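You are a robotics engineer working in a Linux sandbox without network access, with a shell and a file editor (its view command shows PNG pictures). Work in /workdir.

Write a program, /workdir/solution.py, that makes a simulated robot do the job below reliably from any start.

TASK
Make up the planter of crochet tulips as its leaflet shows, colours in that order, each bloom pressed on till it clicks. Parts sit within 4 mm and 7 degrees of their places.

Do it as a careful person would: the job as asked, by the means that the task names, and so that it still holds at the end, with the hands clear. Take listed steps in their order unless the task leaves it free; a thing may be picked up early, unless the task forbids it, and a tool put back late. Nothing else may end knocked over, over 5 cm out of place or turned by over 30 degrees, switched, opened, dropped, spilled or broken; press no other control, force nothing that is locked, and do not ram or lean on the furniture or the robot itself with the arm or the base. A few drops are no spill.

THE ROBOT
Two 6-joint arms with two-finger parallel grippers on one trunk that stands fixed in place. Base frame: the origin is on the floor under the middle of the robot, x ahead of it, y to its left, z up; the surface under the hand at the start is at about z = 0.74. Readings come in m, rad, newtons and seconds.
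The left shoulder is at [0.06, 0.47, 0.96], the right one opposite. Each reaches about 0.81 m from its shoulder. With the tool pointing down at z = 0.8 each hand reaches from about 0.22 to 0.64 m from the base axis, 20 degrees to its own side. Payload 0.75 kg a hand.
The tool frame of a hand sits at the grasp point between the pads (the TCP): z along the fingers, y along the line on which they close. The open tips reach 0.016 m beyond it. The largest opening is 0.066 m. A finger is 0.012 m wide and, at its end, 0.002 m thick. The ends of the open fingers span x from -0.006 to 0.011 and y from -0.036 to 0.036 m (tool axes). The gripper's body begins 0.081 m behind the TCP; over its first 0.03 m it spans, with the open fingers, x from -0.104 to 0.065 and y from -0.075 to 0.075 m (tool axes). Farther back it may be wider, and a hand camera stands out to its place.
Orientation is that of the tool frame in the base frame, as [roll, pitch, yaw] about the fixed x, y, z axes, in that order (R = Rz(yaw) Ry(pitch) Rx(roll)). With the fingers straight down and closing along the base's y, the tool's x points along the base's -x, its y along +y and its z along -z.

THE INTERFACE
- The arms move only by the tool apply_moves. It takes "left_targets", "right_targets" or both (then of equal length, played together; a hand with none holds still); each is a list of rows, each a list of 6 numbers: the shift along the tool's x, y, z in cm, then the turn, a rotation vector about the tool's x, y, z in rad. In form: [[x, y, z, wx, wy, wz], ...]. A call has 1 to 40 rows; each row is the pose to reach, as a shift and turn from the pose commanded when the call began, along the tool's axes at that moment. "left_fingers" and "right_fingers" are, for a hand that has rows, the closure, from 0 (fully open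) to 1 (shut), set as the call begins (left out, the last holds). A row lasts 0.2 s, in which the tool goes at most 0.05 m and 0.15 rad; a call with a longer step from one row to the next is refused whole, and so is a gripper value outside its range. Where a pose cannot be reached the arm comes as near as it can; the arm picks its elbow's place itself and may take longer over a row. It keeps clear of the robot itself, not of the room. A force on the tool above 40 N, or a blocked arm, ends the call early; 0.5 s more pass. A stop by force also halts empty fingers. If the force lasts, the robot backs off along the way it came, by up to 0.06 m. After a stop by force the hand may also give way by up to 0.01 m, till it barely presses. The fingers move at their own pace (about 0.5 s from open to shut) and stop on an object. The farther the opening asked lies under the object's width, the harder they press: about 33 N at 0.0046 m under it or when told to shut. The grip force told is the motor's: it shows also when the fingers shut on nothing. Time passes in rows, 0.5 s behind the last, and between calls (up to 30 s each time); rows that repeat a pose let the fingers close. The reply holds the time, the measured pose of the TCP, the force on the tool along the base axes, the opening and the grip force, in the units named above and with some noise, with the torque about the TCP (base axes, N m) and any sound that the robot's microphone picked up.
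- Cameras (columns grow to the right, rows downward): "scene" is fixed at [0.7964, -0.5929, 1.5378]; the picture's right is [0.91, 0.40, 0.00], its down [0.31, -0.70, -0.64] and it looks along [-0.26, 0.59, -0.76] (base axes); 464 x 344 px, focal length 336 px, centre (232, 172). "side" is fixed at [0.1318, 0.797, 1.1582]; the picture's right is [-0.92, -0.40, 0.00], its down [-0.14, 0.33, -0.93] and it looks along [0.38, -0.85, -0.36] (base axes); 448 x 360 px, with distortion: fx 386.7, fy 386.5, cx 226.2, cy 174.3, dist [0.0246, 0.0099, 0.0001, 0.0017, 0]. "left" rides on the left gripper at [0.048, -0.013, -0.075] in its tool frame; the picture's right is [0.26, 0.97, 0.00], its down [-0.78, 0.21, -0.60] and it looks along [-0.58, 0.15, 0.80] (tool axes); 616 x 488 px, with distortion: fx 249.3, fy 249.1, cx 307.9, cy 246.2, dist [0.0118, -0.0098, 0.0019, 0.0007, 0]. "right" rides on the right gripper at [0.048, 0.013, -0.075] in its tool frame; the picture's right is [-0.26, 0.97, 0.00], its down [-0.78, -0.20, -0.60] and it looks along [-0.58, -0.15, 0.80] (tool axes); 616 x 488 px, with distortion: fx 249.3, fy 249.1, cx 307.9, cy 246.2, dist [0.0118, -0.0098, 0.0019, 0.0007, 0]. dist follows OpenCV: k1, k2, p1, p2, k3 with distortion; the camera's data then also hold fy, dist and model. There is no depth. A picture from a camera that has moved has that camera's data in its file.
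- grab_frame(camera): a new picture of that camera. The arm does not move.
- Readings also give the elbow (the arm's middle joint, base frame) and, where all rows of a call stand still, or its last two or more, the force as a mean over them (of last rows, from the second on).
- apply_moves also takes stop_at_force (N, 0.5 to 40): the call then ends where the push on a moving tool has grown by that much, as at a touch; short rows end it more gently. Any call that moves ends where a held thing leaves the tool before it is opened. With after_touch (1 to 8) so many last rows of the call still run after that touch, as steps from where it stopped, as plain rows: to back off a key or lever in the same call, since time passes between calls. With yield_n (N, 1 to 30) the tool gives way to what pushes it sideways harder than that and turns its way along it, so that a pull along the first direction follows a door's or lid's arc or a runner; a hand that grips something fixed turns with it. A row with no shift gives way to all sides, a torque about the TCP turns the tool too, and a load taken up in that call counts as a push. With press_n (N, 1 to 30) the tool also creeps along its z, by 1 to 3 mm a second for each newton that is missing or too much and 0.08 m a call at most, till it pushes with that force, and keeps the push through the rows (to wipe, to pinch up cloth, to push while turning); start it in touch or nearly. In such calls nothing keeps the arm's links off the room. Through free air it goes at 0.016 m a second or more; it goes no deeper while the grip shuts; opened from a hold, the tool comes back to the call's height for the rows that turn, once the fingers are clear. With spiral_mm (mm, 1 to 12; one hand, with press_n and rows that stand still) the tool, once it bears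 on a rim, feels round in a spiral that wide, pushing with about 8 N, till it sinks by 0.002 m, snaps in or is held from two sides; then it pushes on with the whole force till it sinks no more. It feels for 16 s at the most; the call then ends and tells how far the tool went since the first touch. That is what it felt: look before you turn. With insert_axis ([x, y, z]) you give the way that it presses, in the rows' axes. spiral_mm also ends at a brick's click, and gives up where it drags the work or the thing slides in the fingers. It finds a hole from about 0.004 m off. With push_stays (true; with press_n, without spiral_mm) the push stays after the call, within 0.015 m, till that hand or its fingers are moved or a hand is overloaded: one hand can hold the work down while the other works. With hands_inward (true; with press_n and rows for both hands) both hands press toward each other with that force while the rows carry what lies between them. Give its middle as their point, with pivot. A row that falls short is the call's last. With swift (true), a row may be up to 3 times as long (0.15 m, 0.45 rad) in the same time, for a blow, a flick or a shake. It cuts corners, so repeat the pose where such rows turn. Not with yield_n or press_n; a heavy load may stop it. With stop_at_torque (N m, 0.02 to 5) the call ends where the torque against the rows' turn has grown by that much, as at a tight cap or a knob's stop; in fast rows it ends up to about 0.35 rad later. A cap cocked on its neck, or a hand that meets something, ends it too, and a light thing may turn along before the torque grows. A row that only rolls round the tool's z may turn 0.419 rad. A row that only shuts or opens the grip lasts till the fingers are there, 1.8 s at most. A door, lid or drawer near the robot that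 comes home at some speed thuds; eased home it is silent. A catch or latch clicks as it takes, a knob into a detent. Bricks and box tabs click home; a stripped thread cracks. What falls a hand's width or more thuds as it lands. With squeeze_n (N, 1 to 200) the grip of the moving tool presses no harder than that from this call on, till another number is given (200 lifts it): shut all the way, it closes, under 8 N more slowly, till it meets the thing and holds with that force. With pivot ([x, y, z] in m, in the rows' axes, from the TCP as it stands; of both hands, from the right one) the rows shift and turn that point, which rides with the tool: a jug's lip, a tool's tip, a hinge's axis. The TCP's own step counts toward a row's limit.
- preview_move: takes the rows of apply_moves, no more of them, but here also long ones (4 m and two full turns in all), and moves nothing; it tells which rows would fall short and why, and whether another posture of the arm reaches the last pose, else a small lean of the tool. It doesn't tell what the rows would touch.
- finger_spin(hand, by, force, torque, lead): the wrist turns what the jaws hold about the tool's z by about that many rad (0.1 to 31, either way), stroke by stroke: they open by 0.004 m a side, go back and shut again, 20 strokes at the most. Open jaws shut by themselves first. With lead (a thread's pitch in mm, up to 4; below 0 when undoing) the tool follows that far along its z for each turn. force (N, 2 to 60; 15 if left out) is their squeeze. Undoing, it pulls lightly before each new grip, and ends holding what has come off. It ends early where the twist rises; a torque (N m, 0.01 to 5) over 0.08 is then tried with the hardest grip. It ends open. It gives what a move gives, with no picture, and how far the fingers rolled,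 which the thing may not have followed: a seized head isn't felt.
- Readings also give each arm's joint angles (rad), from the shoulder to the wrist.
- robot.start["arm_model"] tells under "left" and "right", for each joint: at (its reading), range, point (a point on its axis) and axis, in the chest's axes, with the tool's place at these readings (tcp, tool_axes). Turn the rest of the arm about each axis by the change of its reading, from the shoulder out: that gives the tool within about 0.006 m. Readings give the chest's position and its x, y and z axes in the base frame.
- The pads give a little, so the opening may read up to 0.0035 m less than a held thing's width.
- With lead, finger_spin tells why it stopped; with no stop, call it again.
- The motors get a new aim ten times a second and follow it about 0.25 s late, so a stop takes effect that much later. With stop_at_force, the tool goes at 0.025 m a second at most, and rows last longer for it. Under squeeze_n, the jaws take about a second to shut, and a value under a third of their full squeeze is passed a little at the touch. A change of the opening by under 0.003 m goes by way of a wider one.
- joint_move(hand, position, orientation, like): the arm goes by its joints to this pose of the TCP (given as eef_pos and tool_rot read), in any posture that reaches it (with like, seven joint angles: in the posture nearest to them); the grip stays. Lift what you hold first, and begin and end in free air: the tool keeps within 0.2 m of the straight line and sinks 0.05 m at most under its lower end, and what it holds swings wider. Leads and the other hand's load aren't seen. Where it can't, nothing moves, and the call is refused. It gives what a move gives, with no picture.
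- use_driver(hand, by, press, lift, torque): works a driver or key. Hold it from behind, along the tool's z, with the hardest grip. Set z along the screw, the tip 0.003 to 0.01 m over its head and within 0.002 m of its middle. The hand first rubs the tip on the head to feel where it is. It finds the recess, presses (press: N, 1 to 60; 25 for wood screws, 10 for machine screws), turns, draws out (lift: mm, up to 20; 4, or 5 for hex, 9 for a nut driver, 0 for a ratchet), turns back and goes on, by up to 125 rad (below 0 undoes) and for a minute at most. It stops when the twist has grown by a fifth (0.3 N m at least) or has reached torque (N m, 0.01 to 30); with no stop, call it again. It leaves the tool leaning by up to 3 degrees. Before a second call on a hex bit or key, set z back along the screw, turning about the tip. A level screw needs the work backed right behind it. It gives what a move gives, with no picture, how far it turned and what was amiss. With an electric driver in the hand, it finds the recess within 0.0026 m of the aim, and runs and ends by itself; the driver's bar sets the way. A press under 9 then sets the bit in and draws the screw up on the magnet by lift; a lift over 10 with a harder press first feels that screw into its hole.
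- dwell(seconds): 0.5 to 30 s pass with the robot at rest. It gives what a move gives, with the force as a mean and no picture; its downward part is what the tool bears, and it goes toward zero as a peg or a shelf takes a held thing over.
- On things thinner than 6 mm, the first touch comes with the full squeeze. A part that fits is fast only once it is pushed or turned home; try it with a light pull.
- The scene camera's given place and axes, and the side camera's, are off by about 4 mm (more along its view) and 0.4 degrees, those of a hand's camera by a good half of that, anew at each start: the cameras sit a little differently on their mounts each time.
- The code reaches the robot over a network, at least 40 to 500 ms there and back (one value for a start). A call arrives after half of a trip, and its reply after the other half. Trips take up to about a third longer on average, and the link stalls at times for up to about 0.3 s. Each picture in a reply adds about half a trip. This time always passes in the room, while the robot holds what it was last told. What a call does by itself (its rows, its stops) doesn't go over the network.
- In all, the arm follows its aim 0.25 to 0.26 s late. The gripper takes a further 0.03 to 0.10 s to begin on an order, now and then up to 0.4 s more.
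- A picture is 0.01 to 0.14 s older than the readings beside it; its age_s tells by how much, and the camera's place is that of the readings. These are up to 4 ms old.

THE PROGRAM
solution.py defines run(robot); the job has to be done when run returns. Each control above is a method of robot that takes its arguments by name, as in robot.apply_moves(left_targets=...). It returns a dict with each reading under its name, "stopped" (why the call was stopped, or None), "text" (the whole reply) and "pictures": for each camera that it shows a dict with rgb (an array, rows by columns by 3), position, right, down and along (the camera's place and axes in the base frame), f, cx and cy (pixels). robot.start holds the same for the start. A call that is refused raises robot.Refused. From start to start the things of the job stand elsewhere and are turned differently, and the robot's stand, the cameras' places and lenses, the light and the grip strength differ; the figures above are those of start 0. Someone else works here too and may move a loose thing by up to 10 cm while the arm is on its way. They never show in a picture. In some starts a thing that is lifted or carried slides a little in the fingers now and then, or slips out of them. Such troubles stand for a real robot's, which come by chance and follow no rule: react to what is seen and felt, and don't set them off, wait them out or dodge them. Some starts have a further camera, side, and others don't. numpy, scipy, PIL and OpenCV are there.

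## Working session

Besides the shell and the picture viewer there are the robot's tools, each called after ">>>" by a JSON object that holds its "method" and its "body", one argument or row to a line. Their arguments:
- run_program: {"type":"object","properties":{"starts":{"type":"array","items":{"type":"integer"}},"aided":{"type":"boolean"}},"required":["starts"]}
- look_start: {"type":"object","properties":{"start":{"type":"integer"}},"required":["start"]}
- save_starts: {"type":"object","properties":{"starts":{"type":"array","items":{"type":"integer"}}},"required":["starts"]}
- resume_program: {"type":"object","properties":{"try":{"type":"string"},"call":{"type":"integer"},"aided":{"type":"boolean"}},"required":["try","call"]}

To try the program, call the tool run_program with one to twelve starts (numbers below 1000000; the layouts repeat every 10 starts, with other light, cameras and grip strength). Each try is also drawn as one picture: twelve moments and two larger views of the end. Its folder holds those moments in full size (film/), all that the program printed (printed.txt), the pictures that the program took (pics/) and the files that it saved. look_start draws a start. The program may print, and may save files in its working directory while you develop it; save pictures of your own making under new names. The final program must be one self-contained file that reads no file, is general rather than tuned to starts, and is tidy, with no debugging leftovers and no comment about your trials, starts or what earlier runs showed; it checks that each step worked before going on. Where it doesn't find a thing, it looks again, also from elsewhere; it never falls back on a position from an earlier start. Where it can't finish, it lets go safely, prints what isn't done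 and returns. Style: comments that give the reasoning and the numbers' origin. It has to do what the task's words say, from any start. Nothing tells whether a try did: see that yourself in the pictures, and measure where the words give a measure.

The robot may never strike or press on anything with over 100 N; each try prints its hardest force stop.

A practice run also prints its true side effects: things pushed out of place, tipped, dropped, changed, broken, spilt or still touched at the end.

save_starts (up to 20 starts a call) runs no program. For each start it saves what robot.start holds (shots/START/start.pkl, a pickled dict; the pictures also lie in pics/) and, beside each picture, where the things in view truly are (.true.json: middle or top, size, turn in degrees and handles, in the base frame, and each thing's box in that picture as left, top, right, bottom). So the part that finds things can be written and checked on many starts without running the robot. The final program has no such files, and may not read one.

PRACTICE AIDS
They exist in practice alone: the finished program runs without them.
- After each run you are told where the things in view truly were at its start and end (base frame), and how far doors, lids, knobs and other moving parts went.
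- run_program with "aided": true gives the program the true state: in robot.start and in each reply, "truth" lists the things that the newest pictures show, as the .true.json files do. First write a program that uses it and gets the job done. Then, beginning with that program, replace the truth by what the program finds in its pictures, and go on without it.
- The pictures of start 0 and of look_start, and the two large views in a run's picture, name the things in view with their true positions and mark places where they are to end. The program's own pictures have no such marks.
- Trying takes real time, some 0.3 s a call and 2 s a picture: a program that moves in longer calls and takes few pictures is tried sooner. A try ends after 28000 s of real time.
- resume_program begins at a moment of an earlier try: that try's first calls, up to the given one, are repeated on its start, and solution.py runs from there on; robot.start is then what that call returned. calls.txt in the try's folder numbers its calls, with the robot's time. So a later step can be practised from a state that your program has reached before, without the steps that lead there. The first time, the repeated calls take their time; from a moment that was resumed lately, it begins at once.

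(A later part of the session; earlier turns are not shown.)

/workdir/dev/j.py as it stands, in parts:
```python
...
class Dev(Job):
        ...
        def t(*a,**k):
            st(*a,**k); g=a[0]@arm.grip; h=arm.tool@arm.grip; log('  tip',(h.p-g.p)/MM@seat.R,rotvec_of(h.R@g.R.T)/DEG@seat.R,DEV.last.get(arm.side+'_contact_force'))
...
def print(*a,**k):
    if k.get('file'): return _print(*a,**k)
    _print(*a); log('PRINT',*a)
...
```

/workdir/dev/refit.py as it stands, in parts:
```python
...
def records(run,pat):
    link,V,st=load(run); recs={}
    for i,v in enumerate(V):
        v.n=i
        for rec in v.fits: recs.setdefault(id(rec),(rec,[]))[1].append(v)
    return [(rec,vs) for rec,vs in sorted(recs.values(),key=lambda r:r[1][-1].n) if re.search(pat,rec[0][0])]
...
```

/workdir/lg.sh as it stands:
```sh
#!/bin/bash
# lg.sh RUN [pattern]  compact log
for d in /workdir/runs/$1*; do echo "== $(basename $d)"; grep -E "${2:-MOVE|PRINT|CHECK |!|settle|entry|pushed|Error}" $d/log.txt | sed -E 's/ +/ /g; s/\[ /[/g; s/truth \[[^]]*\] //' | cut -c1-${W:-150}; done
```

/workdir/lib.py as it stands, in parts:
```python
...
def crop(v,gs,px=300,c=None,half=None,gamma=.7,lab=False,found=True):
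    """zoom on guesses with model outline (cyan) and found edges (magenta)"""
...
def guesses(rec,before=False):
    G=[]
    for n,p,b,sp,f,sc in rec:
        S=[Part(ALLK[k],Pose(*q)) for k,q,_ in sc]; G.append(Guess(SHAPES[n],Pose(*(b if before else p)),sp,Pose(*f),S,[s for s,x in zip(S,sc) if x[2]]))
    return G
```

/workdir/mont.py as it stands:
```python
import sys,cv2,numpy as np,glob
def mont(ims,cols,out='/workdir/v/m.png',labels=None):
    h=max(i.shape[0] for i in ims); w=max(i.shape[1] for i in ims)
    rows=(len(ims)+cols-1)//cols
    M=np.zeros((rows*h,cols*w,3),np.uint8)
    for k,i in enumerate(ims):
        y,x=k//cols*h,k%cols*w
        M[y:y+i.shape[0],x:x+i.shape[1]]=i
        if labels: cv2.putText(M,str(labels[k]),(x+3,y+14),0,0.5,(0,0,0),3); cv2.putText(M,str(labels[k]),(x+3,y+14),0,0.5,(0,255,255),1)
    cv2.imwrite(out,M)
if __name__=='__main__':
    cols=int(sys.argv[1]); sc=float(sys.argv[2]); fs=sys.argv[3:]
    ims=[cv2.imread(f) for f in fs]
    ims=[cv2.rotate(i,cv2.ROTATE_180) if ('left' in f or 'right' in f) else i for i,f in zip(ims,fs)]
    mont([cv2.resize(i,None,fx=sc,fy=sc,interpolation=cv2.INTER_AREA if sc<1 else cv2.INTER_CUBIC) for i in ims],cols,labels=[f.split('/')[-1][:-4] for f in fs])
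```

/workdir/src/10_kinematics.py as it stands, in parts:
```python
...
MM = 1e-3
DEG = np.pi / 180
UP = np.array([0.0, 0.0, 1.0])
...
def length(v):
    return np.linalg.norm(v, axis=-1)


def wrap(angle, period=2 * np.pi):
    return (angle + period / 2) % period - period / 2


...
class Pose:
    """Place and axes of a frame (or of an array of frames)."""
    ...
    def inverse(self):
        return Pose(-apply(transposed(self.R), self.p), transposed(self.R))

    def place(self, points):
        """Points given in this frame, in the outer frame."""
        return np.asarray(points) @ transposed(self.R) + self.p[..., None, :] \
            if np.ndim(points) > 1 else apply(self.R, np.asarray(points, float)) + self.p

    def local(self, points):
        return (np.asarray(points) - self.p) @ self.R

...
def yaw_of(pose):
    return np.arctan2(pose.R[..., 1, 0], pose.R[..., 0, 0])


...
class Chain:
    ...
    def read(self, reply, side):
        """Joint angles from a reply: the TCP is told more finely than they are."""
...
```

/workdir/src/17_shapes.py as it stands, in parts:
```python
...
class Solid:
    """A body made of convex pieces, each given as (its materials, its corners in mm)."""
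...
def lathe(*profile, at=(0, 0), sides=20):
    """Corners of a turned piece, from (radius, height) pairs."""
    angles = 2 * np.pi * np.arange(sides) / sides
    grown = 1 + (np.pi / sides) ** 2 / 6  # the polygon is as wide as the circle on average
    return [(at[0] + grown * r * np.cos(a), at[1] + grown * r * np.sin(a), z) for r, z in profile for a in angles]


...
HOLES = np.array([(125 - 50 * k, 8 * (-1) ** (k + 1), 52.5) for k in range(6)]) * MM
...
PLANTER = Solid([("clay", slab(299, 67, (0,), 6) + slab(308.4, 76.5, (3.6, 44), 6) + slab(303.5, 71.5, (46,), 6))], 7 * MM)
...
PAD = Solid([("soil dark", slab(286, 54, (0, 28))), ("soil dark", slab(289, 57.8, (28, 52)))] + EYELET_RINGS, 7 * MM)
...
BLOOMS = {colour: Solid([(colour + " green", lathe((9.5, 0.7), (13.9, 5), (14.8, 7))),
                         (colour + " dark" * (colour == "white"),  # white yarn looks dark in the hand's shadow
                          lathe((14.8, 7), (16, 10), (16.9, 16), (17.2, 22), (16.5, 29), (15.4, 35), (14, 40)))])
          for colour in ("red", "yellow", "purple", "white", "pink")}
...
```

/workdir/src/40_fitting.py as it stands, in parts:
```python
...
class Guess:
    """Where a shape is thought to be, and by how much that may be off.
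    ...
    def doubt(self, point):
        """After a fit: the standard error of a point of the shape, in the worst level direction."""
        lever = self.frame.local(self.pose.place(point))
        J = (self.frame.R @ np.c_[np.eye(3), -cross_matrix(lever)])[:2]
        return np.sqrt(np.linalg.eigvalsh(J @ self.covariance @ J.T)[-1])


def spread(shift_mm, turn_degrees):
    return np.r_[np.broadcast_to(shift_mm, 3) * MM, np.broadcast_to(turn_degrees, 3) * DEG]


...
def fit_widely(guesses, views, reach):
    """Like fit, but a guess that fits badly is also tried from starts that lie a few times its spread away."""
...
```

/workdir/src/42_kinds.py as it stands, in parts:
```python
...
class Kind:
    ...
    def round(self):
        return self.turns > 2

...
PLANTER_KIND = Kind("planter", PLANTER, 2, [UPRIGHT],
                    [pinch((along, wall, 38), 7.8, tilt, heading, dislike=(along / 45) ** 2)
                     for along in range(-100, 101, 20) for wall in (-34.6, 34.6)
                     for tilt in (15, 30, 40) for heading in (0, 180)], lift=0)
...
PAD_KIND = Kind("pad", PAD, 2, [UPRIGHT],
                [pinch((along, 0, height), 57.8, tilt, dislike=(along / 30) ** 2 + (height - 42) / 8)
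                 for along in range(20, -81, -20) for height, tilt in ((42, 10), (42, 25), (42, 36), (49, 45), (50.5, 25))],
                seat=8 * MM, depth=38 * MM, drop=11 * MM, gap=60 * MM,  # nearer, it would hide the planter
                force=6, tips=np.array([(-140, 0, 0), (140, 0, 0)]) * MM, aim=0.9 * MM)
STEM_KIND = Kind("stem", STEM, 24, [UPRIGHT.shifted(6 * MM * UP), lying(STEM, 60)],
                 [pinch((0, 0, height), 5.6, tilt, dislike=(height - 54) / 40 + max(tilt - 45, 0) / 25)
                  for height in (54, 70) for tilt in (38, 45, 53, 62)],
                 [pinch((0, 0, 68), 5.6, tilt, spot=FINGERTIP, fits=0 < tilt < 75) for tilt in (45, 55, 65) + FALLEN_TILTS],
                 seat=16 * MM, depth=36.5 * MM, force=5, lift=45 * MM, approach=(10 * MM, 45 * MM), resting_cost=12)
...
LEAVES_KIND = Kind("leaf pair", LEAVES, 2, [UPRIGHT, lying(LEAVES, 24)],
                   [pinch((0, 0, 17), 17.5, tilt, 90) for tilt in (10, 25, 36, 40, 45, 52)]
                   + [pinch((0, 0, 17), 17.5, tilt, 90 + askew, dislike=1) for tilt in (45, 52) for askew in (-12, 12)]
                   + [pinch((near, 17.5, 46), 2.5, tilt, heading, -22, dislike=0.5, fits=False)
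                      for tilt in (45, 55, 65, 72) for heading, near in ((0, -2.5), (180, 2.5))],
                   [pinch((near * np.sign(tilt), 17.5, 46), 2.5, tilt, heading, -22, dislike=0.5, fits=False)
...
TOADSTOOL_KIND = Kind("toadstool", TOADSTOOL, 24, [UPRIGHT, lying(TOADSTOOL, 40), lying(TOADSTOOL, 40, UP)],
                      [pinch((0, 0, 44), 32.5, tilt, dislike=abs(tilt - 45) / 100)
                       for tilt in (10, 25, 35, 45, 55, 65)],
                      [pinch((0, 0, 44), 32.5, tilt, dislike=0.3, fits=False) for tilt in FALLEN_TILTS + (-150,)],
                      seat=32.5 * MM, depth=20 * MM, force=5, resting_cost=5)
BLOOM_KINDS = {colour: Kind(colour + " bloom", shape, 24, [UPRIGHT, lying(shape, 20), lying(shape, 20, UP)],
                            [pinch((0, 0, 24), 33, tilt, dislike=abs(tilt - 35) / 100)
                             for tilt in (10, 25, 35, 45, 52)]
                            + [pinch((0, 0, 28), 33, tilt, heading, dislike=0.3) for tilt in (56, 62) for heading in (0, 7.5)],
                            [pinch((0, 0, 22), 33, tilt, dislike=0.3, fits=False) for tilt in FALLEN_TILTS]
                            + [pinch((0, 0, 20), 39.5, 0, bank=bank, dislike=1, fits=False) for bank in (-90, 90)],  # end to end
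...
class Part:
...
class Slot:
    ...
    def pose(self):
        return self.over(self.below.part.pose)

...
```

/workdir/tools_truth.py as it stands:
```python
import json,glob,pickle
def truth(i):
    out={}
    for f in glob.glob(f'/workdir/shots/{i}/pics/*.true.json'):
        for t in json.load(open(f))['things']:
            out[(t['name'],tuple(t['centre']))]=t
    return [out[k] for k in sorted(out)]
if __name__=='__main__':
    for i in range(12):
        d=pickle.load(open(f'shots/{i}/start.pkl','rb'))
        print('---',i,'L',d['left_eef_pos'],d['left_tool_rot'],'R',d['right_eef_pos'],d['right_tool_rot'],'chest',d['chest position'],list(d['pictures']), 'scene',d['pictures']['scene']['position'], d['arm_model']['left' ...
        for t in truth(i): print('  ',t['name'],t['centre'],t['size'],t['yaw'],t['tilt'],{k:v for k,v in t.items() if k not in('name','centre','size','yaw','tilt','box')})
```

```bash
cd /workdir && cat src/45_finding.py; cat lib.py | head -90; cat dev/ck.py; cat dev/refstat.py
```

```text
# ----------------------------------------------------------------------------
# Finding parts anywhere on the table
# ----------------------------------------------------------------------------

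class Slices:
    """What some views say about level slices of the space above the table.

    A point is inside a part if most views show the part's colour there. A view
    that shows the table there tells strongly that it is empty, while any other
    colour may just be something in front.
    """
    CELL = 3 * MM

    def __init__(self, views, low=(0.17, -0.55), high=(0.82, 0.68)):
        self.views, self.counts = views, {}
        self.cells = np.stack(np.meshgrid(*map(np.arange, low, high, [self.CELL] * 2), indexing="ij"), -1)

    def support(self, height, accepts):
        if height not in self.counts:
            points = np.insert(self.cells, 2, TABLE_Z + height, axis=-1)
            labels = np.array([view.labels_at(view.project(points)) for view in self.views], np.uint8)
            self.counts[height] = np.stack([(labels == k).sum(0, np.uint8) for k in COLOUR.values()], -1)
        against = np.array([{"table": 2.0, "hidden": 0.0}.get(name, 0.5) for name in COLOUR]) * ~accepts
        votes = self.counts[height] @ accepts.astype(np.float32)
        return (votes / (votes + self.counts[height] @ against + 0.5)).astype(np.float32)

    def candidates(self, shape, rest, yaws, count):
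        """The likeliest poses of a shape that lies as in rest, turned by one of the yaws."""
        heights = rest.place(shape.skin)[:, 2]
        heights = np.unique(np.maximum(np.round(np.percentile(heights, [25, 50, 75]) / (4 * MM)), 1)) * 4 * MM
        radius = int(length(rest.place(shape.corners)[:, :2]).max() / self.CELL) + 5
        patch = np.stack(np.meshgrid(*[np.arange(-radius, radius + 1) * self.CELL] * 2, indexing="ij"), -1)
        scores = np.zeros((len(yaws),) + self.cells.shape[:2], np.float32)
        for height in heights:
            gaps = shape.gaps(rest.local(np.insert(patch, 2, height, axis=-1)))
            core, ring = gaps.min(-1) < 0.5 * MM, np.abs(gaps.min(-1) - 9 * MM) < 3 * MM
            support = self.support(height, shape.accepts[gaps.argmin(-1)[core]].any(0))
            stencil = (core / max(core.sum(), 1) - ring / ring.sum()).astype(np.float32) / len(heights)
            for score, yaw in zip(scores, yaws):
                turning = cv2.getRotationMatrix2D((radius, radius), yaw / DEG, 1)
                score += cv2.filter2D(support, -1, cv2.warpAffine(stencil, turning, stencil.shape))
        best = scores.max(0)
        peaks = np.argwhere((best == ndimage.maximum_filter(best, 7)) & (best > 0.12))
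        peaks = peaks[np.argsort(-best[tuple(peaks.T)])][:count]
        return [standing(*self.cells[i, j], yaws[scores[:, i, j].argmax()]) @ rest for i, j in peaks]

    def find(self, kind, count, rests, taken=()):
        """Up to count fitted guesses of a kind, the best first, apart from the parts in taken."""
        guesses = []
        for rest in rests:
            upright = abs(rest.R[2, 2]) > 0.99
            period = 2 * np.pi / (kind.turns if upright else 1)
            yaws = [0] if upright and kind.round else np.arange(0, period, 7 * MM / length(kind.shape.corners[:, :2]).max())
            for pose in self.candidates(kind.shape, rest, yaws, count + len(taken) + 2):
                lean = 4 if kind is STEM_KIND or not upright else 0.5  # stems stand loose in their rack
                guesses.append(Guess(kind.shape, pose, spread((8, 8, 5), (lean, lean, 10)), screens=taken))
                fit(guesses[-1:], self.views)
        found, others = [], [(part.kind.shape, part.pose) for part in taken]
        for guess in sorted(guesses, key=lambda guess: -guess.agreement):
            skin = guess.pose.place(kind.shape.skin)
            shared = max([np.mean(shape.gap(pose.local(skin)) < 3 * MM) for shape, pose in others], default=0)
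            if guess.agreement > 0.35 and shared < 0.3 and len(found) < count:
                found.append(guess)
                others.append((kind.shape, guess.pose))
        return found


def read_leaflet(views):
    """The blooms' colours from left to right, or None if the leaflet is not seen well.

    Its panel "from above" shows the planter as a dark bar with a disc over each hole.
    """
    names = list(BLOOMS)
    corners = np.float32([(1, 1), (1, -1), (-1, -1), (-1, 1)]) * PLANTER.corners.max(0)[:2].astype(np.float32)
    dots = np.array(list(itertools.product((-5, 0, 5), repeat=2))) * MM
    votes = np.zeros((6, len(names)))
    for view in views:
        ink = ~np.isin(view.labels, [COLOUR[name] for name in ("white", "table", "hidden")])
        ink = cv2.morphologyEx(ink.astype(np.uint8), cv2.MORPH_CLOSE, np.ones((3, 3)))
        for contour in cv2.findContours(ink, cv2.RETR_LIST, cv2.CHAIN_APPROX_NONE)[0]:
            hull = cv2.convexHull(contour)
            quad = cv2.approxPolyDP(hull, 0.025 * cv2.arcLength(hull, True), True)[:, 0].astype(np.float32)
            if len(quad) != 4 or cv2.contourArea(contour) < max(300, 0.8 * cv2.contourArea(hull)):
                continue
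            # Begin with the short side that is farther to the left, and go round clockwise.
            sides, middles = length(np.roll(quad, -1, axis=0) - quad), view.rays((np.roll(quad, -1, axis=0) + quad) / 2)
            quad = np.roll(quad, -max(np.argsort(sides)[:2], key=lambda k: np.arctan2(*middles[k, 1::-1])), axis=0)
            discs = cv2.perspectiveTransform(HOLES[:, None, :2] + dots, cv2.getPerspectiveTransform(corners, quad))
            shares = (view.labels_at(discs)[..., None] == [COLOUR[name] for name in names]).mean(1)
            if shares[5, names.index("red")] > 0.3 and (shares[:5].max(0) > 0.3).sum() >= 4:
                votes += shares
    slots, colours = linear_sum_assignment(votes[:5], maximize=True)
    return [names[k] for k in colours] if (votes[slots, colours] > 0.6).sum() >= 4 else None


def level_gaps(things, points, most=0.1):
    """How far each point is from the nearest of things, seen from above."""
    cells = np.unique(np.round(things[:, :2] / (3 * MM)), axis=0) * 3 * MM
    return cKDTree(cells).query(points[..., :2], distance_upper_bound=most)[0].clip(max=most)


class Clutter:
    """Everything else on the table: a block of space, from which each view carves what it sees through."""
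    CELL = 10 * MM

    def __init__(self):
        self.cells = np.moveaxis(np.mgrid[0.1:0.92:self.CELL, -0.78:0.8:self.CELL,
                                          TABLE_Z + self.CELL / 2:TABLE_Z + 0.15:self.CELL], 0, -1)
        self.seen_through = np.zeros(self.cells.shape[:3], int)

    @property
    def filled(self):
        """One view may err, two don't; and nothing floats."""
        return np.logical_and.accumulate(self.seen_through < 2, axis=2)

    def carve(self, view):
        filled = self.filled
        self.seen_through[filled] += view.shows_table(self.cells[filled])

    def forget(self, parts):
        """Parts that are known by their shapes are no clutter, nor are the strips of table that they hide."""
        gaps = level_gaps(np.vstack([part.skin for part in parts]), self.cells[:, :, 0])
        self.seen_through[gaps < 15 * MM] = 2
        patches, count = ndimage.label(self.filled[..., 0])
        self.seen_through[ndimage.maximum(gaps, patches, np.arange(count + 1))[patches] < 45 * MM] = 2

    @property
    def skin(self):
        return self.cells[self.filled & ~ndimage.binary_erosion(self.filled)]
import sys,glob,pickle,time,types,os; sys.path.insert(0,'/workdir')
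for _f in sorted(glob.glob('/workdir/src/*.py')): exec(compile(open(_f).read(),_f,'exec'))
from mont import mont
from tools_truth import truth
np.set_printoptions(precision=2,suppress=True,linewidth=170)
def toview(d,link):
    v=View.__new__(View); v.__dict__.update({k:x for k,x in d.items() if k not in('hands','cache','tool')}); v.pose=Pose(*d['pose']); v.arm=link.arms[d['side']]; o=v.arm.other
    v.other=(o,o.chain.solve(Pose(np.array([0.30,np.sign(o.chain.shoulder[1])*0.5,1.05]),leaning(0,0.1))),.066)
    if 'hands' in d:
        p,R,op=d['hands'][o.side]; v.other=(o,o.chain.solve(Pose(p,R)),op); v.tools={s:Pose(*h[:2]) for s,h in d['hands'].items()}
    return v
def bgr(v,rot=True): return np.ascontiguousarray(v.rgb[::-1,::-1,::-1] if rot else v.rgb[...,::-1])
def survey(n):
    d=pickle.load(open(f'/workdir/data/cal{n}.pkl','rb'))
    link=Link(types.SimpleNamespace(start=d['start']))
    for s,a in link.arms.items(): a.chain.errors=d['errors'][s]
    V=[toview(x,link) for x in d['views']]
    for a in link.arms.values(): a.learn_camera([v for v in V if v.arm is a])
    return link,V,d['points']
PAL={'other':(128,128,0),'white':(255,255,255),'dark':(60,60,60),'shade':(40,60,120),'table':(120,160,220),'purple':(140,0,220),'pink':(255,130,200),'soil':(110,60,10),'clay':(255,110,40),'wood':(240,210,140),'red':(255,0,0),'yellow':(255,240,0),'green':(0,190,0),'hidden':(0,0,0)}
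def labim(L): return np.array([PAL[k][::-1] for k in COLOUR],np.uint8)[L]
def crop(v,gs,px=300,c=None,half=None,gamma=.7,lab=False,found=True):
    """zoom on guesses with model outline (cyan) and found edges (magenta)"""
    if c is None: c=gs[0].pose.place(gs[0].shape.corners).mean(0)
    if half is None: half=length(gs[0].pose.place(gs[0].shape.corners)-c).max()*1.2
    uv=v.project(c); h=half/v.pixel_size(c); k=px/(2*h)
    M=np.array([[-k,0,px/2+k*uv[0]],[0,-k,px/2+k*uv[1]]])
    im=cv2.warpAffine(labim(v.labels) if lab else (255*(v.rgb[...,::-1]/255.)**gamma).astype(np.uint8),M,(px,px),flags=cv2.INTER_NEAREST if lab else cv2.INTER_CUBIC)
    def dots(P,col):
        for x,y in v.project(P)@M[:,:2].T+M[:,2]:
            if 0<=x<px and 0<=y<px: cv2.circle(im,(int(x*4),int(y*4)),4,col,-1,cv2.LINE_AA,2)
    for g in gs:
        P=g.shape.outline(g.pose.local(v.pose.p))[0]
        if len(P): dots(g.pose.place(P),(255,255,0))
        if found:
            e=trace(g,v,2*MM,True); ok=np.isfinite(e.offset)
            if ok.any(): dots(e.points[ok]+e.outward[ok]*e.offset[ok,None],(255,0,255))
    return im
ALLK={k.name:k for k in [PLANTER_KIND,PAD_KIND,RACK_KIND,STEM_KIND,LEAVES_KIND,TOADSTOOL_KIND,*BLOOM_KINDS.values()]}
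def world(n):
    d=pickle.load(open(f'/workdir/data/cal{n}.pkl','rb')); w=pickle.load(open(f'/workdir/data/world{n}.pkl','rb'))
    link=Link(types.SimpleNamespace(start=d['start']))
    for s,a in link.arms.items(): a.chain.errors=d['errors'][s]; a.chain.anchor=Pose(*w['anchor']); a.q=a.parked
    C=Clutter(); C.seen_through=w['seen']
    return link,[Part(ALLK[k],Pose(p,R)) for k,p,R in w['parts']],C
SHAPES=dict(PLANTER=PLANTER,PAD=PAD,EYELETS=EYELETS,RACK=RACK,STEM=STEM,LEAVES=LEAVES,TOADSTOOL=TOADSTOOL,**BLOOMS)
def rundir(r):
    return sorted(glob.glob(f'/workdir/runs/{r}*' if r else '/workdir/runs/*'))[-1]
View.rgb=cached_property(lambda v:cv2.imread(v.file)[...,::-1].copy()); View.rgb.__set_name__(View,'rgb')
def load(r=''):
    d=pickle.load(open(rundir(r)+'/views.pkl','rb')); link=Link(types.SimpleNamespace(start=d['start'])); V=[]
    F=sorted((f for f in glob.glob(rundir(r)+'/pics/*.png') if '/000_' not in f),key=lambda f:int(f.split('/')[-1].split('_')[0]))[-len(d['views']):]
    for a,s in zip(link.arms.values(),d['state']['arms']):
        a.chain.errors=s['errors']; a.chain.anchor=Pose(*s['anchor']); a.grey=s['grey']; a.finger_pixels=s['finger_pixels']
    for x in d['views']:
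        v=View.__new__(View); v.__dict__.update(x); v.pose=Pose(*x['pose']); v.arm=link.arms[x['side']]; v.other=(v.arm.other,*x['oq']); v.file=F[len(V)]; V.append(v)
        if x['call']<67 and len(V)<=30 and 'ck66.pkl' in os.listdir(rundir(r)): v.pose=v.arm.chain.camera(v.q)
    return link,V,d['state']
def guesses(rec,before=False):
    G=[]
    for n,p,b,sp,f,sc in rec:
        S=[Part(ALLK[k],Pose(*q)) for k,q,_ in sc]; G.append(Guess(SHAPES[n],Pose(*(b if before else p)),sp,Pose(*f),S,[s for s,x in zip(S,sc) if x[2]]))
    return G
# offline Job from a checkpoint: b=ckjob('043_start5',352)
exec(open('/workdir/lib.py').read())
def ckjob(run,call):
    d=pickle.load(open(rundir(run)+f'/ck{call}.pkl','rb')); b=Job(types.SimpleNamespace(start=d['start'])); s=d['state']
    for a,x in zip(b.arms,s['arms']):
        for k in('trim','aim','aim_known','grey','finger_pixels'): setattr(a,k,x[k])
        a.chain.errors=x['errors']; a.chain.anchor=Pose(*x['anchor']); a.grip=x['grip'] and Pose(*x['grip']); a.held=None if x['held'] is None else b.parts[x['held']]
        a.q=2*a.aim-a.aims(a.aim)
    for p,(pose,f,l) in zip(b.parts,s['parts']): p.pose=pose and Pose(*pose); p.fitted=f; p.lost=l
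    b.clutter.seen_through=s['seen'].astype(int); e=s['extra']
    b.lay_out(e['colours']); b.path=e['path'] and Pose(*e['path']); b.decided=e['decided']
    for x,(k,done) in zip(b.slots,e['slots']): x.part=None if k is None else b.parts[k]; x.done=x.clicked=done
    for a,h in zip(b.arms,e['holds']): a.hold=h and Hold(Pose(*h[0]),h[1],fits=h[2])
    return b
# statistics of refits against truth: held minus below (sight), own-view grip against the next sight
exec(open('/workdir/dev/refit.py').read().split("if __name__")[0])
import collections
S=collections.defaultdict(list)
def te(g,name,v):
    s=terr(g,name,v); return np.array(s[2:s.index(']')].split(),float) if s else None
for run in sys.argv[1:]:
    own=None
    for rec,vs in records(run,'.'):
        G=guesses(rec,True); fit_widely(G,vs,5*MM); E=[te(g,r[0],vs[-1]) for g,r in zip(G,rec)]; n=rec[0][0]; n=n if n.isupper() or n=='white' else 'bloom'
        S['agree '+n+str(min(len(vs),2))].append(G[0].agreement)
        if len(G)==2:
            S['agree below '+rec[1][0]].append(G[1].agreement)
            if E[0] is not None and E[1] is not None: S['sight '+n].append(E[0]-E[1])
            if own and own[0]==rec[0][0]:
                v=next(v for v in vs if v.arm is own[2]); tool=v.arm.chain.tool(v.q); S['own '+n].append(((tool@own[1]).p-G[0].pose.p)/MM); own=None
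        elif len(vs)==1 and rec[0][3][4]>3.5*DEG: own=(rec[0][0],vs[0].arm.chain.tool(vs[0].q).inverse()@G[0].pose,vs[0].arm)
for k in sorted(S):
    a=np.array(S[k]); print(k,len(a),*(('mean %.2f min %.2f'%(a.mean(),a.min()),) if a.ndim==1 else ('rms',np.sqrt((a**2).mean(0)),'max',np.abs(a).max(0))))
```

```bash
cd /workdir && cat dev/refit.py | head -40; W=185 ./lg.sh 044_start8 'MOVE|PRINT|SITE|!|CHECK |pushed' | tail -75
```

```text
# refit.py RUN regex : redo recorded fits with the present code; prints agreement and the offset from truth
exec(open('/workdir/lib.py').read())
import re
np.set_printoptions(precision=1,suppress=True,linewidth=170)
def records(run,pat):
    link,V,st=load(run); recs={}
    for i,v in enumerate(V):
        v.n=i
        for rec in v.fits: recs.setdefault(id(rec),(rec,[]))[1].append(v)
    return [(rec,vs) for rec,vs in sorted(recs.values(),key=lambda r:r[1][-1].n) if re.search(pat,rec[0][0])]
def terr(g,name,v):
    key={'PLANTER':'planter','PAD':'pad','EYELETS':'pad','LEAVES':'leaf','STEM':'stem','TOADSTOOL':'toad'}.get(name,'bloom')
    c=(PAD if name=='EYELETS' else g.shape).corners; p=g.pose.place((c.min(0)*[1,1,0]+c.max(0))/2)
    T=[t for t in v.truth if key in t['name']]
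    if not T: return ''
    t=min(T,key=lambda t:length(np.array(t['centre'])-p)); e=(np.array(t['centre'])-p)/MM
    return f"T{e} t{np.arccos(min(g.pose.R[2,2],1))/DEG:.0f}/{t['tilt']}" if length(e)<30 else ''
if __name__=='__main__':
  for rec,vs in records(sys.argv[1],sys.argv[2]):
    G=guesses(rec,True); B=[g.pose for g in G]; t0=time.time(); fit_widely(G,vs,5*MM)
    print([v.n for v in vs],*[f"{r[0]} a{g.agreement:.2f} s{g.shown/MM:.0f} d{(g.pose.p-b.p)/MM} r{rotvec_of(g.pose.R@b.R.T)/DEG} {terr(g,r[0],vs[-1])}" if k==0 else terr(g,r[0],vs[-1]) for k,(g,b,r) in enumerate(zip(G,B,rec))],'%.1fs'%(time.time()-t0))
[461 922s] MOVE adjust leaf pair
[479 944s] pushed [-1.2 1. 3.9] F None
[483 949s] CHECK 6 leaf pair True False [-0.5 0.4 4.8] [0.2 1.2 -2.8] d[-3.7 0.8 -3.7] yaw77.0 tilt0 z[0.8, 0.872]
[483 949s] MOVE adjust leaf pair
[501 978s] pushed [2.3 0.1 1.5] F None
[505 984s] CHECK 6 leaf pair True True [0.2 -0.7 2.6] [0.6 0.7 3.7] d[-1. -0.8 -1.5] yaw84.0 tilt0 z[0.8, 0.872]
[505 984s] MOVE leaf pair left 2.1 from [38.3 43.4] slot 8 [32.1 -0.2] h-10 t52 at [0. 0. 17.]
[536 1035s] pushed [1. -0.8 2.3] F None
[540 1040s] CHECK 8 leaf pair True True [0.4 -0.9 2.1] [0.3 0.2 1.1] d[-0.9 -1.2 -1.5] yaw81.0 tilt0 z[0.8, 0.872]
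[541 1047s] MOVE leaf pair left 4.0 from [52.4 43. ] slot 10 [30.4 -10.1] h-9 t40 at [0. 0. 17.]
[577 1114s] pushed [0.7 0.3 2.6] F None
[581 1119s] CHECK 10 leaf pair True False [0.1 0.2 3. ] [0.3 0.1 0.2] d[-1.4 -0.8 -2.9] yaw80.0 tilt0 z[0.8, 0.872]
[582 1125s] MOVE adjust leaf pair
[595 1152s] pushed [1.4 0.5 4.1] F None
[599 1157s] CHECK 10 leaf pair True False [0.9 0.3 1.2] [-0. 0.8 10.8] d[-2.5 -0.1 -1. ] yaw90.0 tilt0 z[0.8, 0.872]
[599 1157s] MOVE adjust leaf pair
[617 1188s] pushed [0.7 0.8 0.9] F None
[621 1193s] CHECK 10 leaf pair True True [0.8 0.7 1.2] [0.5 0.5 1.8] d[-2.2 -1.2 -1.1] yaw82.0 tilt0 z[0.8, 0.872]
[621 1193s] MOVE leaf pair left 4.2 from [62.4 38.4] slot 7 [31.4 4.9] h-22 t52 at [0. 0. 17.]
[653 1249s] pushed [1.3 -0.3 2. ] F None
[657 1254s] CHECK 7 leaf pair True True [0.1 0.8 1.8] [-0. -0.5 -2.2] d[-0.9 -1.1 -0.8] yaw-103.0 tilt0 z[0.8, 0.872]
[658 1260s] MOVE leaf pair left 4.8 from [29.4 21.8] slot 9 [29.7 -4.9] h-8 t25 at [-0. 0. 17.]
[688 1310s] pushed [0.7 -0.5 3.1] F None
[692 1314s] CHECK 9 leaf pair True True [0.2 0.3 2.6] [0. 0.5 -0.2] d[-1.5 -0.1 -2. ] yaw80.0 tilt0 z[0.8, 0.872]
[693 1320s] MOVE red bloom right 0.3 from [67.6 -17.3] slot 11 [33.6 9.5] h49 t35 at [0. 0. 24.]
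[737 1393s] pushed [0.4 -1.4 0.9] F None
[741 1398s] CHECK 11 red bloom True False [1. 0.6 0.8] [-0.8 0.5 -0. ] d[-1. -1.2 -0.1] yaw64.0 tilt0 z[0.877, 0.917]
[742 1404s] MOVE adjust red bloom
[749 1424s] ! apply_moves ['heard: snap']
[761 1436s] pushed [0.7 1.5 2.5] F None
[765 1440s] CHECK 11 red bloom True False [0.1 0.4 2.8] [-0.5 -0.2 -0. ] d[-2.8 -0.9 -2.1] yaw63.0 tilt0 z[0.877, 0.917]
[765 1440s] MOVE adjust red bloom
[783 1462s] pushed [0. -0.6 2.6] F None
[787 1467s] CHECK 11 red bloom True False [1.6 0.8 2.4] [-0.8 0.8 -0. ] d[-2.7 -0.4 -1.7] yaw64.0 tilt1 z[0.877, 0.918]
[787 1467s] MOVE adjust red bloom
[805 1487s] pushed [0.1 -0.1 2.5] F None
[809 1492s] CHECK 11 red bloom True False [1.1 1.1 2.5] [-0.9 0.5 -0. ] d[-2. -0.7 -1.7] yaw63.0 tilt1 z[0.877, 0.917]
[809 1492s] MOVE yellow bloom right 0.0 from [34.5 -32. ] slot 12 [31.3 5. ] h80 t35 at [0. 0. 24.]
[830 1539s] ! apply_moves ['heard: snap']
[834 1544s] pushed [0.4 -1. 1.1] F [2.8, 6.7, -0.3]
[838 1550s] CHECK 12 yellow bloom True True [-3.1 -1.2 0.9] [0.5 -1.3 0. ] d[-1.6 -1.6 -0.2] yaw176.0 tilt2 z[0.898, 0.94]
[839 1555s] MOVE purple bloom left 7.5 from [67.6 5.3] slot 13 [31.9 -0.3] h19 t56 at [0. 0. 28.]
[860 1601s] ! apply_moves ['heard: snap']
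[863 1605s] pushed [0.9 -2.2 2.4] F [-1.2, -3.0, 2.5]
[867 1609s] CHECK 13 purple bloom True True [0.8 -1.6 0.6] [1. 0.5 0. ] d[-1.5 -0.9 -0.4] yaw-7.0 tilt0 z[0.887, 0.927]
[868 1615s] MOVE white bloom right 0.0 from [44. -32.2] slot 14 [29.6 -4.8] h95 t35 at [0. 0. 24.]
[888 1657s] ! apply_moves ['heard: snap']
[889 1658s] pushed [0.1 1.1 0.1] F [0.2, 0.3, -0.3]
[893 1663s] CHECK 14 white bloom True True [-0.4 -3. 0.6] [1.6 0.2 0. ] d[24.1 47.2 -0.4] yaw-7.0 tilt0 z[0.887, 0.927]
[894 1669s] MOVE pink bloom right 0.0 from [53.3 -35. ] slot 15 [30.3 -10.1] h95 t35 at [0. 0. 24.]
[917 1721s] ! apply_moves ['heard: snap']
[919 1723s] pushed [-0.1 0.2 0.1] F [-3.6, -5.0, 1.7]
[923 1728s] CHECK 15 pink bloom True True [-0.3 -4.4 0.7] [2.1 0.1 0. ] d[17. 100.7 -12.9] yaw-7.0 tilt0 z[0.887, 0.927]
[924 1734s] MOVE toadstool left 8.6 from [67.8 14.2] rest [44.9 -11.9] h-86 t35 at [0. 0. 44.]
[944 1776s] MOVE toadstool right 0.9 from [45.1 -11.9] slot 16 [27.9 -14.8] h125 t65 at [0. 0. 44.]
[974 1834s] pushed [1.2 0.2 2.1] F None
[978 1838s] CHECK 16 toadstool True True [0.3 0.1 1.7] [-0.7 -0.1 -0. ] d[-3.4 -0.3 -2.5] yaw160.0 tilt0 z[0.78, 0.839]
[994 1894s] CHECK 0 pad False True [-0.3 0.8 -0.4] [0. -0.8 0. ] d[-2.7 -0.5 0.4] yaw-100.0 tilt0 z[0.748, 0.8]
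[994 1894s] CHECK 1 stem True True [-0.4 -0.7 0. ] [-1.1 1.7 -0. ] d[-2. -0.2 1.6] yaw137.0 tilt1 z[0.754, 0.889]
[994 1894s] CHECK 2 stem True True [0.7 0.5 0. ] [1.3 -1.8 0. ] d[-1.6 -1.1 0.6] yaw97.0 tilt3 z[0.776, 0.911]
[994 1894s] CHECK 3 stem True True [-0.3 0.1 0. ] [0.1 0.4 -0. ] d[-1.6 -1.1 0.2] yaw114.0 tilt0 z[0.764, 0.899]
[994 1894s] CHECK 4 stem True True [-0.7 0.6 0. ] [0.8 0.3 0. ] d[-1.6 -1.3 1.1] yaw124.0 tilt1 z[0.764, 0.899]
[994 1894s] CHECK 5 stem True True [-0.1 1. 0. ] [1.5 -0.3 0. ] d[-1.7 -0.8 0.8] yaw136.0 tilt2 z[0.776, 0.911]
[994 1894s] CHECK 6 leaf pair True True [1.2 -0.3 1.9] [0.2 0.4 3.9] d[-1.8 -0.3 -0.8] yaw84.0 tilt0 z[0.8, 0.872]
[994 1894s] CHECK 7 leaf pair True True [0.1 0.2 1.8] [0.5 0.2 -2.5] d[-2.3 -0.1 -0.8] yaw-103.0 tilt0 z[0.8, 0.872]
[994 1894s] CHECK 8 leaf pair True True [0.8 -0.1 1.6] [0.2 0.3 0.7] d[-2.2 -0.9 -0.9] yaw81.0 tilt0 z[0.8, 0.872]
[994 1894s] CHECK 9 leaf pair True True [0.3 0.6 1. ] [0.3 0.2 -0.5] d[-1.4 -1.1 -0.4] yaw80.0 tilt0 z[0.8, 0.872]
[994 1894s] CHECK 10 leaf pair True True [-0.2 0.3 0.9] [0.3 0.6 2. ] d[-1.4 -0.8 -0.6] yaw82.0 tilt0 z[0.8, 0.872]
[994 1894s] CHECK 11 red bloom True False [3. 1.1 2.1] [-0.6 2.1 -0. ] d[-2.6 -0.4 -1.3] yaw63.0 tilt1 z[0.877, 0.918]
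[994 1894s] CHECK 12 yellow bloom True True [-3.2 -3. 1.1] [1.5 -2.1 0. ] d[-1.4 -0.1 -0.3] yaw176.0 tilt3 z[0.898, 0.94]
[994 1894s] CHECK 13 purple bloom True True [0.5 -0.4 1.1] [0.1 0.7 -0. ] d[-1.4 -1.2 -0.8] yaw-7.0 tilt0 z[0.887, 0.927]
[994 1894s] CHECK 14 white bloom True True [-0.4 -1.2 0.6] [0.6 -0.1 0. ] d[24.1 46.4 -0.3] yaw-7.0 tilt0 z[0.887, 0.927]
[994 1894s] CHECK 15 pink bloom True True [-0.7 -2.7 0.2] [1.6 0.3 0. ] d[17. 100.2 -12.2] yaw-7.0 tilt0 z[0.887, 0.927]
[994 1894s] CHECK 16 toadstool True True [0.4 0.5 1.3] [-0.6 -1.2 0. ] d[-2.9 -0.7 -2.1] yaw160.0 tilt0 z[0.78, 0.839]
[994 1894s] PRINT END done=16/17
```

```bash
cd /workdir && export OMP_NUM_THREADS=1 OPENBLAS_NUM_THREADS=1 && cat > dev/lean.py <<'E'
exec(open('/workdir/dev/refit.py').read().split("if __name__")[0])
def flower(colour):
    return Solid([(colour + " green", lathe((9.5, 0.7), (13.9, 5), (14.8, 7))),
        (colour + " dark" * (colour == "white"), lathe((14.8, 7), (16, 10), (16.9, 16), (17.2, 22), (16.5, 29), (15.4, 35), (14, 40))),
        ("green", lathe((3.3, -100), (3.3, 0), sides=12))])
FL={c:flower(c) for c in BLOOMS}
for run in sys.argv[1:]:
  for rec,vs in records(run,'red|yellow|purple|white|pink'):
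    if len(rec)>1 or rec[0][3][0]!=1.2*MM: continue
    g=guesses(rec,True)[0]; c=rec[0][0]; mouth=g.frame.p
    pad=next(p for p in g.screens if p.kind is PAD_KIND); planter=next(p for p in g.screens if p.kind is PLANTER_KIND)
    others=[p for p in g.screens if not(p.kind is STEM_KIND and length(p.pose.p[:2]-mouth[:2])<0.015)]
    own=Part(BLOOM_KINDS[c],g.pose)
    T=vs[-1].truth; tp=[t for t in T if 'pad' in t['name']]
    def near(key):
        L=[t for t in T if key in t['name'] and length(np.array(t['centre'][:2])-mouth[:2])<0.02]; return L[0] if L else None
    ts,tb=near('stem'),near('bloom'); tl=''
    if ts and tb: tl=(np.array(tb['centre'])-ts['centre'])[:2]/MM*143/75
    tilt=(ts or tb or {}).get('tilt')
    fit_widely([g],vs,6*MM); old=(g.pose.p-mouth)[:2]/MM
    green=[p for p in others if p.kind in(STEM_KIND,LEAVES_KIND)]
    A=Guess(FL[c],Pose(*rec[0][2]),spread((3,3,3),(2.5,2.5,1)),Pose(mouth,np.eye(3)),others,green); fit_widely([A],vs,6*MM)
    la=A.pose.R[:2,2]*143
    P=Guess(PAD,pad.pose,spread((2.5,2.5,1),(.3,.3,.7)),None,[p for p in g.screens if p is not pad]+[own]); Q=Guess(PLANTER,planter.pose,spread((2.5,2.5,1),(.3,.3,.7)),None,[p for p in g.screens if p is not planter]+[own])
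    B=Guess(BLOOMS[c],Pose(*rec[0][2]),spread((3,3,3),(2.5,2.5,1)),Pose(mouth,np.eye(3)),g.screens)
    fit_widely([B,P,Q],vs,6*MM); m2=P.pose.place(pad.pose.local(mouth)); m3=Q.pose.place(planter.pose.local(mouth)); cb=B.pose.place(20*MM*UP); k=143/((cb[2]-mouth[2])/MM+30)
    print(len(vs),c,'tilt',tilt,'T',tl,'| old',old,'| A',la,'a%.2f sd%.1f'%(A.agreement,np.sqrt(A.covariance[3,3]+A.covariance[4,4])*143),'| pad',(cb-m2)[:2]/MM,'a%.2f q%.1f'%(P.agreement,P.doubt(pad.pose.local(mouth))/MM),'| planter',(cb-m3)[:2]/MM,'a%.2f'%Q.agreement)
E
python3 dev/lean.py 044_start2 044_start8
```

```text
2 red tilt 0 T [0. 0.] | old [-0.6 -2.6] | A [-2.8  0.9] a0.87 sd2.0 | pad [-0.9 -1.3] a0.87 q1.3 | planter [-1.5 -2.9] a0.73
2 yellow tilt 1 T [ 1.9 -3.8] | old [ 1.1 -4.2] | A [-1.  -3.9] a0.87 sd1.8 | pad [ 1.3 -3.7] a0.84 q1.0 | planter [ 1.2 -5. ] a0.00
2 purple tilt 1 T [3.8 0. ] | old [1.3 0. ] | A [ 2.3 -0.6] a0.83 sd2.2 | pad [ 1.1 -1.3] a0.63 q2.0 | planter [ 2.4 -1.7] a0.79
2 white tilt 0 T  | old [ 1.  -0.4] | A [-2.9  1.3] a0.81 sd1.7 | pad [ 0.  -0.5] a0.81 q0.6 | planter [ 0.3 -2.2] a0.67
2 pink tilt 0 T  | old [0.5 0.5] | A [ 1.5 -1.7] a0.83 sd2.4 | pad [0.7 0.5] a0.00 q2.7 | planter [0.7 0.5] a0.00
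6 red tilt 0 T [0. 0.] | old [-0.8 -2. ] | A [-0.1 -0.2] a0.83 sd1.4 | pad [-0.4 -0.4] a0.91 q0.5 | planter [-0.5 -1. ] a0.72
6 yellow tilt 3 T [ 1.9 -5.7] | old [ 1.4 -6.3] | A [ 2.8 -3.2] a0.91 sd1.7 | pad [ 2.3 -5.7] a0.90 q0.4 | planter [ 2.1 -6.6] a0.75
6 purple tilt 2 T [3.8 0. ] | old [ 2.  -1.9] | A [2.9 1.6] a0.87 sd1.1 | pad [ 3.  -0.6] a0.91 q0.4 | planter [ 3.3 -1.7] a0.77
6 white tilt 0 T  | old [-0.3 -0.9] | A [-0.7  1.7] a0.71 sd1.5 | pad [0.  0.4] a0.92 q0.4 | planter [-0.1 -1.1] a0.73
6 pink tilt 0 T  | old [-0.6 -0.9] | A [0.7 0.6] a0.89 sd1.1 | pad [0.1 0.4] a0.90 q0.4 | planter [ 0.3 -1.5] a0.78
2 red tilt 0 T [1.9 0. ] | old [0.2 1.1] | A [-0.2  2.9] a0.86 sd1.5 | pad [0.  1.1] a0.76 q1.1 | planter [1.2 0.7] a0.77
1 red tilt 0 T [1.9 0. ] | old [ 0.9 -0.2] | A [0.1 2. ] a0.76 sd4.2 | pad [ 0.4 -0.3] a0.67 q1.9 | planter [ 2.5 -1. ] a0.92
2 red tilt 0 T [0. 0.] | old [-0.7  0.9] | A [-0.5  2.4] a0.80 sd4.4 | pad [0.6 0.8] a0.77 q0.9 | planter [ 0.5 -0.3] a0.93
1 red tilt 0 T [0. 0.] | old [-0.9  0.7] | A [-0.8  2.4] a0.77 sd4.2 | pad [0.4 0. ] a0.64 q1.8 | planter [-0.1 -0. ] a0.96
2 red tilt 1 T [1.9 0. ] | old [0.8 1.3] | A [1.2 2.3] a0.80 sd4.3 | pad [2.5 1.4] a0.74 q0.9 | planter [ 2.1 -1.8] a0.93
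1 red tilt 1 T [1.9 0. ] | old [0.5 1. ] | A [1.  2.8] a0.76 sd4.2 | pad [2.4 0.5] a0.71 q1.8 | planter [1.4 1.1] a0.94
2 red tilt 1 T [3.8 0. ] | old [0.2 1.6] | A [1.4 2.7] a0.79 sd4.4 | pad [2.2 1.7] a0.77 q0.9 | planter [ 1.3 -1.7] a0.88
2 yellow tilt 2 T [-3.8 -3.8] | old [-4.2 -0.5] | A [-3.7 -1.8] a0.84 sd1.5 | pad [-2.8 -1.4] a0.64 q1.2 | planter [-2.6 -1. ] a0.82
2 purple tilt 0 T [0. 0.] | old [-0.1 -1. ] | A [-0.5  0.2] a0.87 sd1.7 | pad [ 0.1 -0. ] a0.89 q1.2 | planter [ 1.7 -3.2] a0.82
2 white tilt 1 T  | old [-1.3 -2.4] | A [-1.4 -2.8] a0.76 sd1.8 | pad [-0.3 -2.7] a0.77 q0.9 | planter [ 1.  -4.4] a0.83
2 pink tilt 2 T  | old [-1.4 -3.7] | A [-0.8 -3.5] a0.86 sd1.5 | pad [-1.4 -4.5] a0.85 q1.1 | planter [ 0.8 -4.9] a0.69
6 red tilt 1 T [1.9 1.9] | old [2.3 1.6] | A [2.5 3. ] a0.84 sd1.5 | pad [3.7 1.6] a0.81 q0.4 | planter [ 3.6 -1. ] a0.84
6 yellow tilt 3 T [-5.7 -1.9] | old [-4.1 -2.4] | A [-6.3 -3.7] a0.94 sd1.1 | pad [-3.9 -3.4] a0.81 q0.4 | planter [-3.9 -5.9] a0.85
6 purple tilt 0 T [0. 0.] | old [-0.3  0.1] | A [-0.9  0.9] a0.83 sd1.4 | pad [ 0.9 -0.4] a0.81 q0.4 | planter [ 1.  -2.8] a0.85
6 white tilt 1 T  | old [-1.2 -0.7] | A [-1.5 -1.3] a0.71 sd0.9 | pad [-0.1 -1.5] a0.80 q0.4 | planter [ 0.1 -4.1] a0.89
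6 pink tilt 2 T  | old [-1.5 -2.1] | A [-1.1 -3.9] a0.86 sd0.8 | pad [-0.2 -3. ] a0.82 q0.4 | planter [ 0.1 -5.6] a0.85
```

```bash
cd /workdir && export OMP_NUM_THREADS=1 OPENBLAS_NUM_THREADS=1 && cat > dev/leafz.py <<'E'
exec(open('/workdir/dev/refit.py').read().split("if __name__")[0])
ims=[]
for run in sys.argv[1:]:
  for rec,vs in records(run,'LEAVES|TOAD'):
    if len(rec)>1 or rec[0][3][0]!=1.2*MM: continue
    g=guesses(rec,True)[0]; mouth=g.frame.p
    pad=next(p for p in g.screens if p.kind is PAD_KIND); own=Part(LEAVES_KIND if rec[0][0]=='LEAVES' else TOADSTOOL_KIND,g.pose)
    fit_widely([g],vs,6*MM)
    P=Guess(PAD,pad.pose,spread((2.5,2.5,1),(.3,.3,.7)),None,[p for p in g.screens if p is not pad]+[own])
    B=guesses(rec,True)[0]; B.spread[:2]=3*MM
    fit_widely([B,P],vs,6*MM)
    rel=P.pose.inverse()@B.pose; hole=min(HOLES,key=lambda h:length(h-rel.p))
    T=vs[-1].truth; tp=[t for t in T if 'pad' in t['name']]; tl=[t for t in T if ('leaf' if rec[0][0]=='LEAVES' else 'toad') in t['name'] and length(np.array(t['centre'][:2])-mouth[:2])<0.02]
    print(len(vs),rec[0][0],'old z %.1f'%((g.pose.p[2]-mouth[2])/MM),'new',(rel.p-hole)/MM,'yaw %.1f'%(wrap(yaw_of(rel),np.pi)/DEG),'T',tp and tl and round(wrap((tl[0]['yaw']-tp[0]['yaw'])*DEG,np.pi)/DEG),'a%.2f %.2f'%(B.agreement,P.agreement),'sdz %.1f sdyaw %.1f'%(np.sqrt(B.covariance[2,2])/MM,np.sqrt(B.covariance[5,5])/DEG))
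    if len(vs)==2 and len(ims)<8 and rec[0][0]=='LEAVES': ims+=[crop(v,[B],380) for v in vs]
cv2.imwrite('v/m.png',np.vstack([np.hstack(ims[:4]),np.hstack(ims[4:8])]))
E
python3 dev/leafz.py 044_start8 044_start2
```

```text
2 LEAVES old z 3.0 new [0.6 0.3 2. ] yaw 0.4 T 0 a0.88 0.82 sdz 0.7 sdyaw 0.4
1 LEAVES old z 2.8 new [ 0.3 -0.   1.8] yaw -0.1 T 0 a0.87 0.89 sdz 0.9 sdyaw 0.6
2 LEAVES old z 5.7 new [ 0.5 -0.4  3.4] yaw 3.3 T 3 a0.90 0.94 sdz 0.8 sdyaw 0.7
1 LEAVES old z 6.8 new [-0.4  0.6  3.1] yaw 4.2 T 3 a0.88 0.82 sdz 1.4 sdyaw 0.6
2 LEAVES old z 4.8 new [ 0.6 -0.8  2.9] yaw -3.5 T -4 a0.85 0.84 sdz 1.2 sdyaw 0.5
1 LEAVES old z 0.9 new [ 0.9 -0.9  1.9] yaw -3.6 T -4 a0.90 0.88 sdz 1.3 sdyaw 0.4
2 LEAVES old z 2.6 new [-1.  -0.6  1.3] yaw 3.4 T 4 a0.84 0.93 sdz 0.7 sdyaw 0.5
2 LEAVES old z 2.1 new [-0.8 -1.3  1.3] yaw 1.4 T 1 a0.90 0.97 sdz 0.3 sdyaw 0.4
2 LEAVES old z 3.0 new [ 0.7 -1.   2.4] yaw 0.4 T 0 a0.92 0.95 sdz 1.1 sdyaw 0.5
1 LEAVES old z 1.0 new [ 0.2 -1.9  2.1] yaw 0.7 T 0 a0.89 0.96 sdz 1.2 sdyaw 0.5
2 LEAVES old z 1.2 new [ 1.2 -1.9  2.8] yaw 9.5 T 10 a0.75 0.77 sdz 1.8 sdyaw 0.6
1 LEAVES old z 1.4 new [ 0.8 -0.6  1.4] yaw 10.2 T 10 a0.84 0.94 sdz 1.4 sdyaw 0.5
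2 LEAVES old z 1.2 new [-0.9 -1.1  1.8] yaw 2.1 T 2 a0.85 0.95 sdz 0.5 sdyaw 0.5
2 LEAVES old z 1.8 new [0.3 0.5 1.3] yaw -2.8 T -3 a0.84 0.90 sdz 0.5 sdyaw 1.4
2 LEAVES old z 2.6 new [ 0.1 -0.2  1.8] yaw -0.4 T 0 a0.87 0.95 sdz 0.4 sdyaw 0.6
2 TOADSTOOL old z -18.3 new [  0.2  -0.1 -17.7] yaw -0.2 T 80 a0.54 0.76 sdz 0.3 sdyaw 1.0
6 LEAVES old z 1.9 new [-0.4 -1.4  1.4] yaw 4.1 T 4 a0.83 0.82 sdz 0.3 sdyaw 0.3
6 LEAVES old z 1.8 new [ 0.  -0.7  1.6] yaw -2.7 T -3 a0.89 0.80 sdz 0.3 sdyaw 0.4
6 LEAVES old z 1.6 new [-0.4 -1.2  1.8] yaw 1.1 T 1 a0.88 0.84 sdz 0.3 sdyaw 0.3
6 LEAVES old z 1.0 new [ 0.2 -1.7  1. ] yaw -0.3 T 0 a0.96 0.81 sdz 0.3 sdyaw 0.5
6 LEAVES old z 0.9 new [ 0.  -1.6  1.2] yaw 2.2 T 2 a0.89 0.81 sdz 0.3 sdyaw 0.4
6 TOADSTOOL old z -18.7 new [  0.2  -1.5 -18.2] yaw 0.3 T 80 a0.79 0.81 sdz 0.3 sdyaw 1.0
2 LEAVES old z 1.9 new [0.5 1.1 2. ] yaw -0.5 T 0 a0.87 0.87 sdz 0.4 sdyaw 0.6
2 LEAVES old z 1.5 new [-1.3 -1.   1.5] yaw -6.5 T -6 a0.90 0.90 sdz 0.3 sdyaw 0.5
1 LEAVES old z 2.4 new [-1.4 -0.3  1.9] yaw -6.7 T -6 a0.92 0.91 sdz 1.2 sdyaw 0.4
2 LEAVES old z 2.7 new [-1.3  0.2  2. ] yaw -0.7 T -1 a0.91 0.97 sdz 1.2 sdyaw 0.4
2 LEAVES old z 2.3 new [-0.7  1.   2.9] yaw -1.3 T -2 a0.84 0.75 sdz 0.5 sdyaw 0.4
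2 LEAVES old z 2.1 new [-1.2 -1.1  2. ] yaw 1.5 T 2 a0.88 0.89 sdz 0.6 sdyaw 0.4
2 LEAVES old z 2.0 new [ 1.3 -0.7  1.8] yaw 0.2 T 0 a0.88 0.93 sdz 0.5 sdyaw 0.4
2 TOADSTOOL old z -18.3 new [ -0.7   0.3 -18.1] yaw -0.1 T 43 a0.67 0.80 sdz 0.3 sdyaw 1.0
6 LEAVES old z 0.4 new [-0.7  0.7  0.8] yaw -3.9 T -2 a0.85 0.90 sdz 0.4 sdyaw 0.9
6 LEAVES old z 0.8 new [-0.3  0.7  1.1] yaw -0.3 T 0 a0.91 0.90 sdz 0.4 sdyaw 0.5
6 LEAVES old z 0.9 new [-0.6 -1.   1.4] yaw 1.5 T 2 a0.87 0.91 sdz 0.3 sdyaw 0.3
6 LEAVES old z 1.3 new [-0.4 -0.2  1.7] yaw -0.5 T 0 a0.88 0.90 sdz 0.3 sdyaw 0.3
6 LEAVES old z 1.5 new [ 1.3 -0.2  1.9] yaw -0.4 T 0 a0.78 0.91 sdz 0.3 sdyaw 0.3
6 TOADSTOOL old z -18.2 new [  0.2   0.2 -17.8] yaw -0.3 T 43 a0.75 0.92 sdz 0.4 sdyaw 1.0
```

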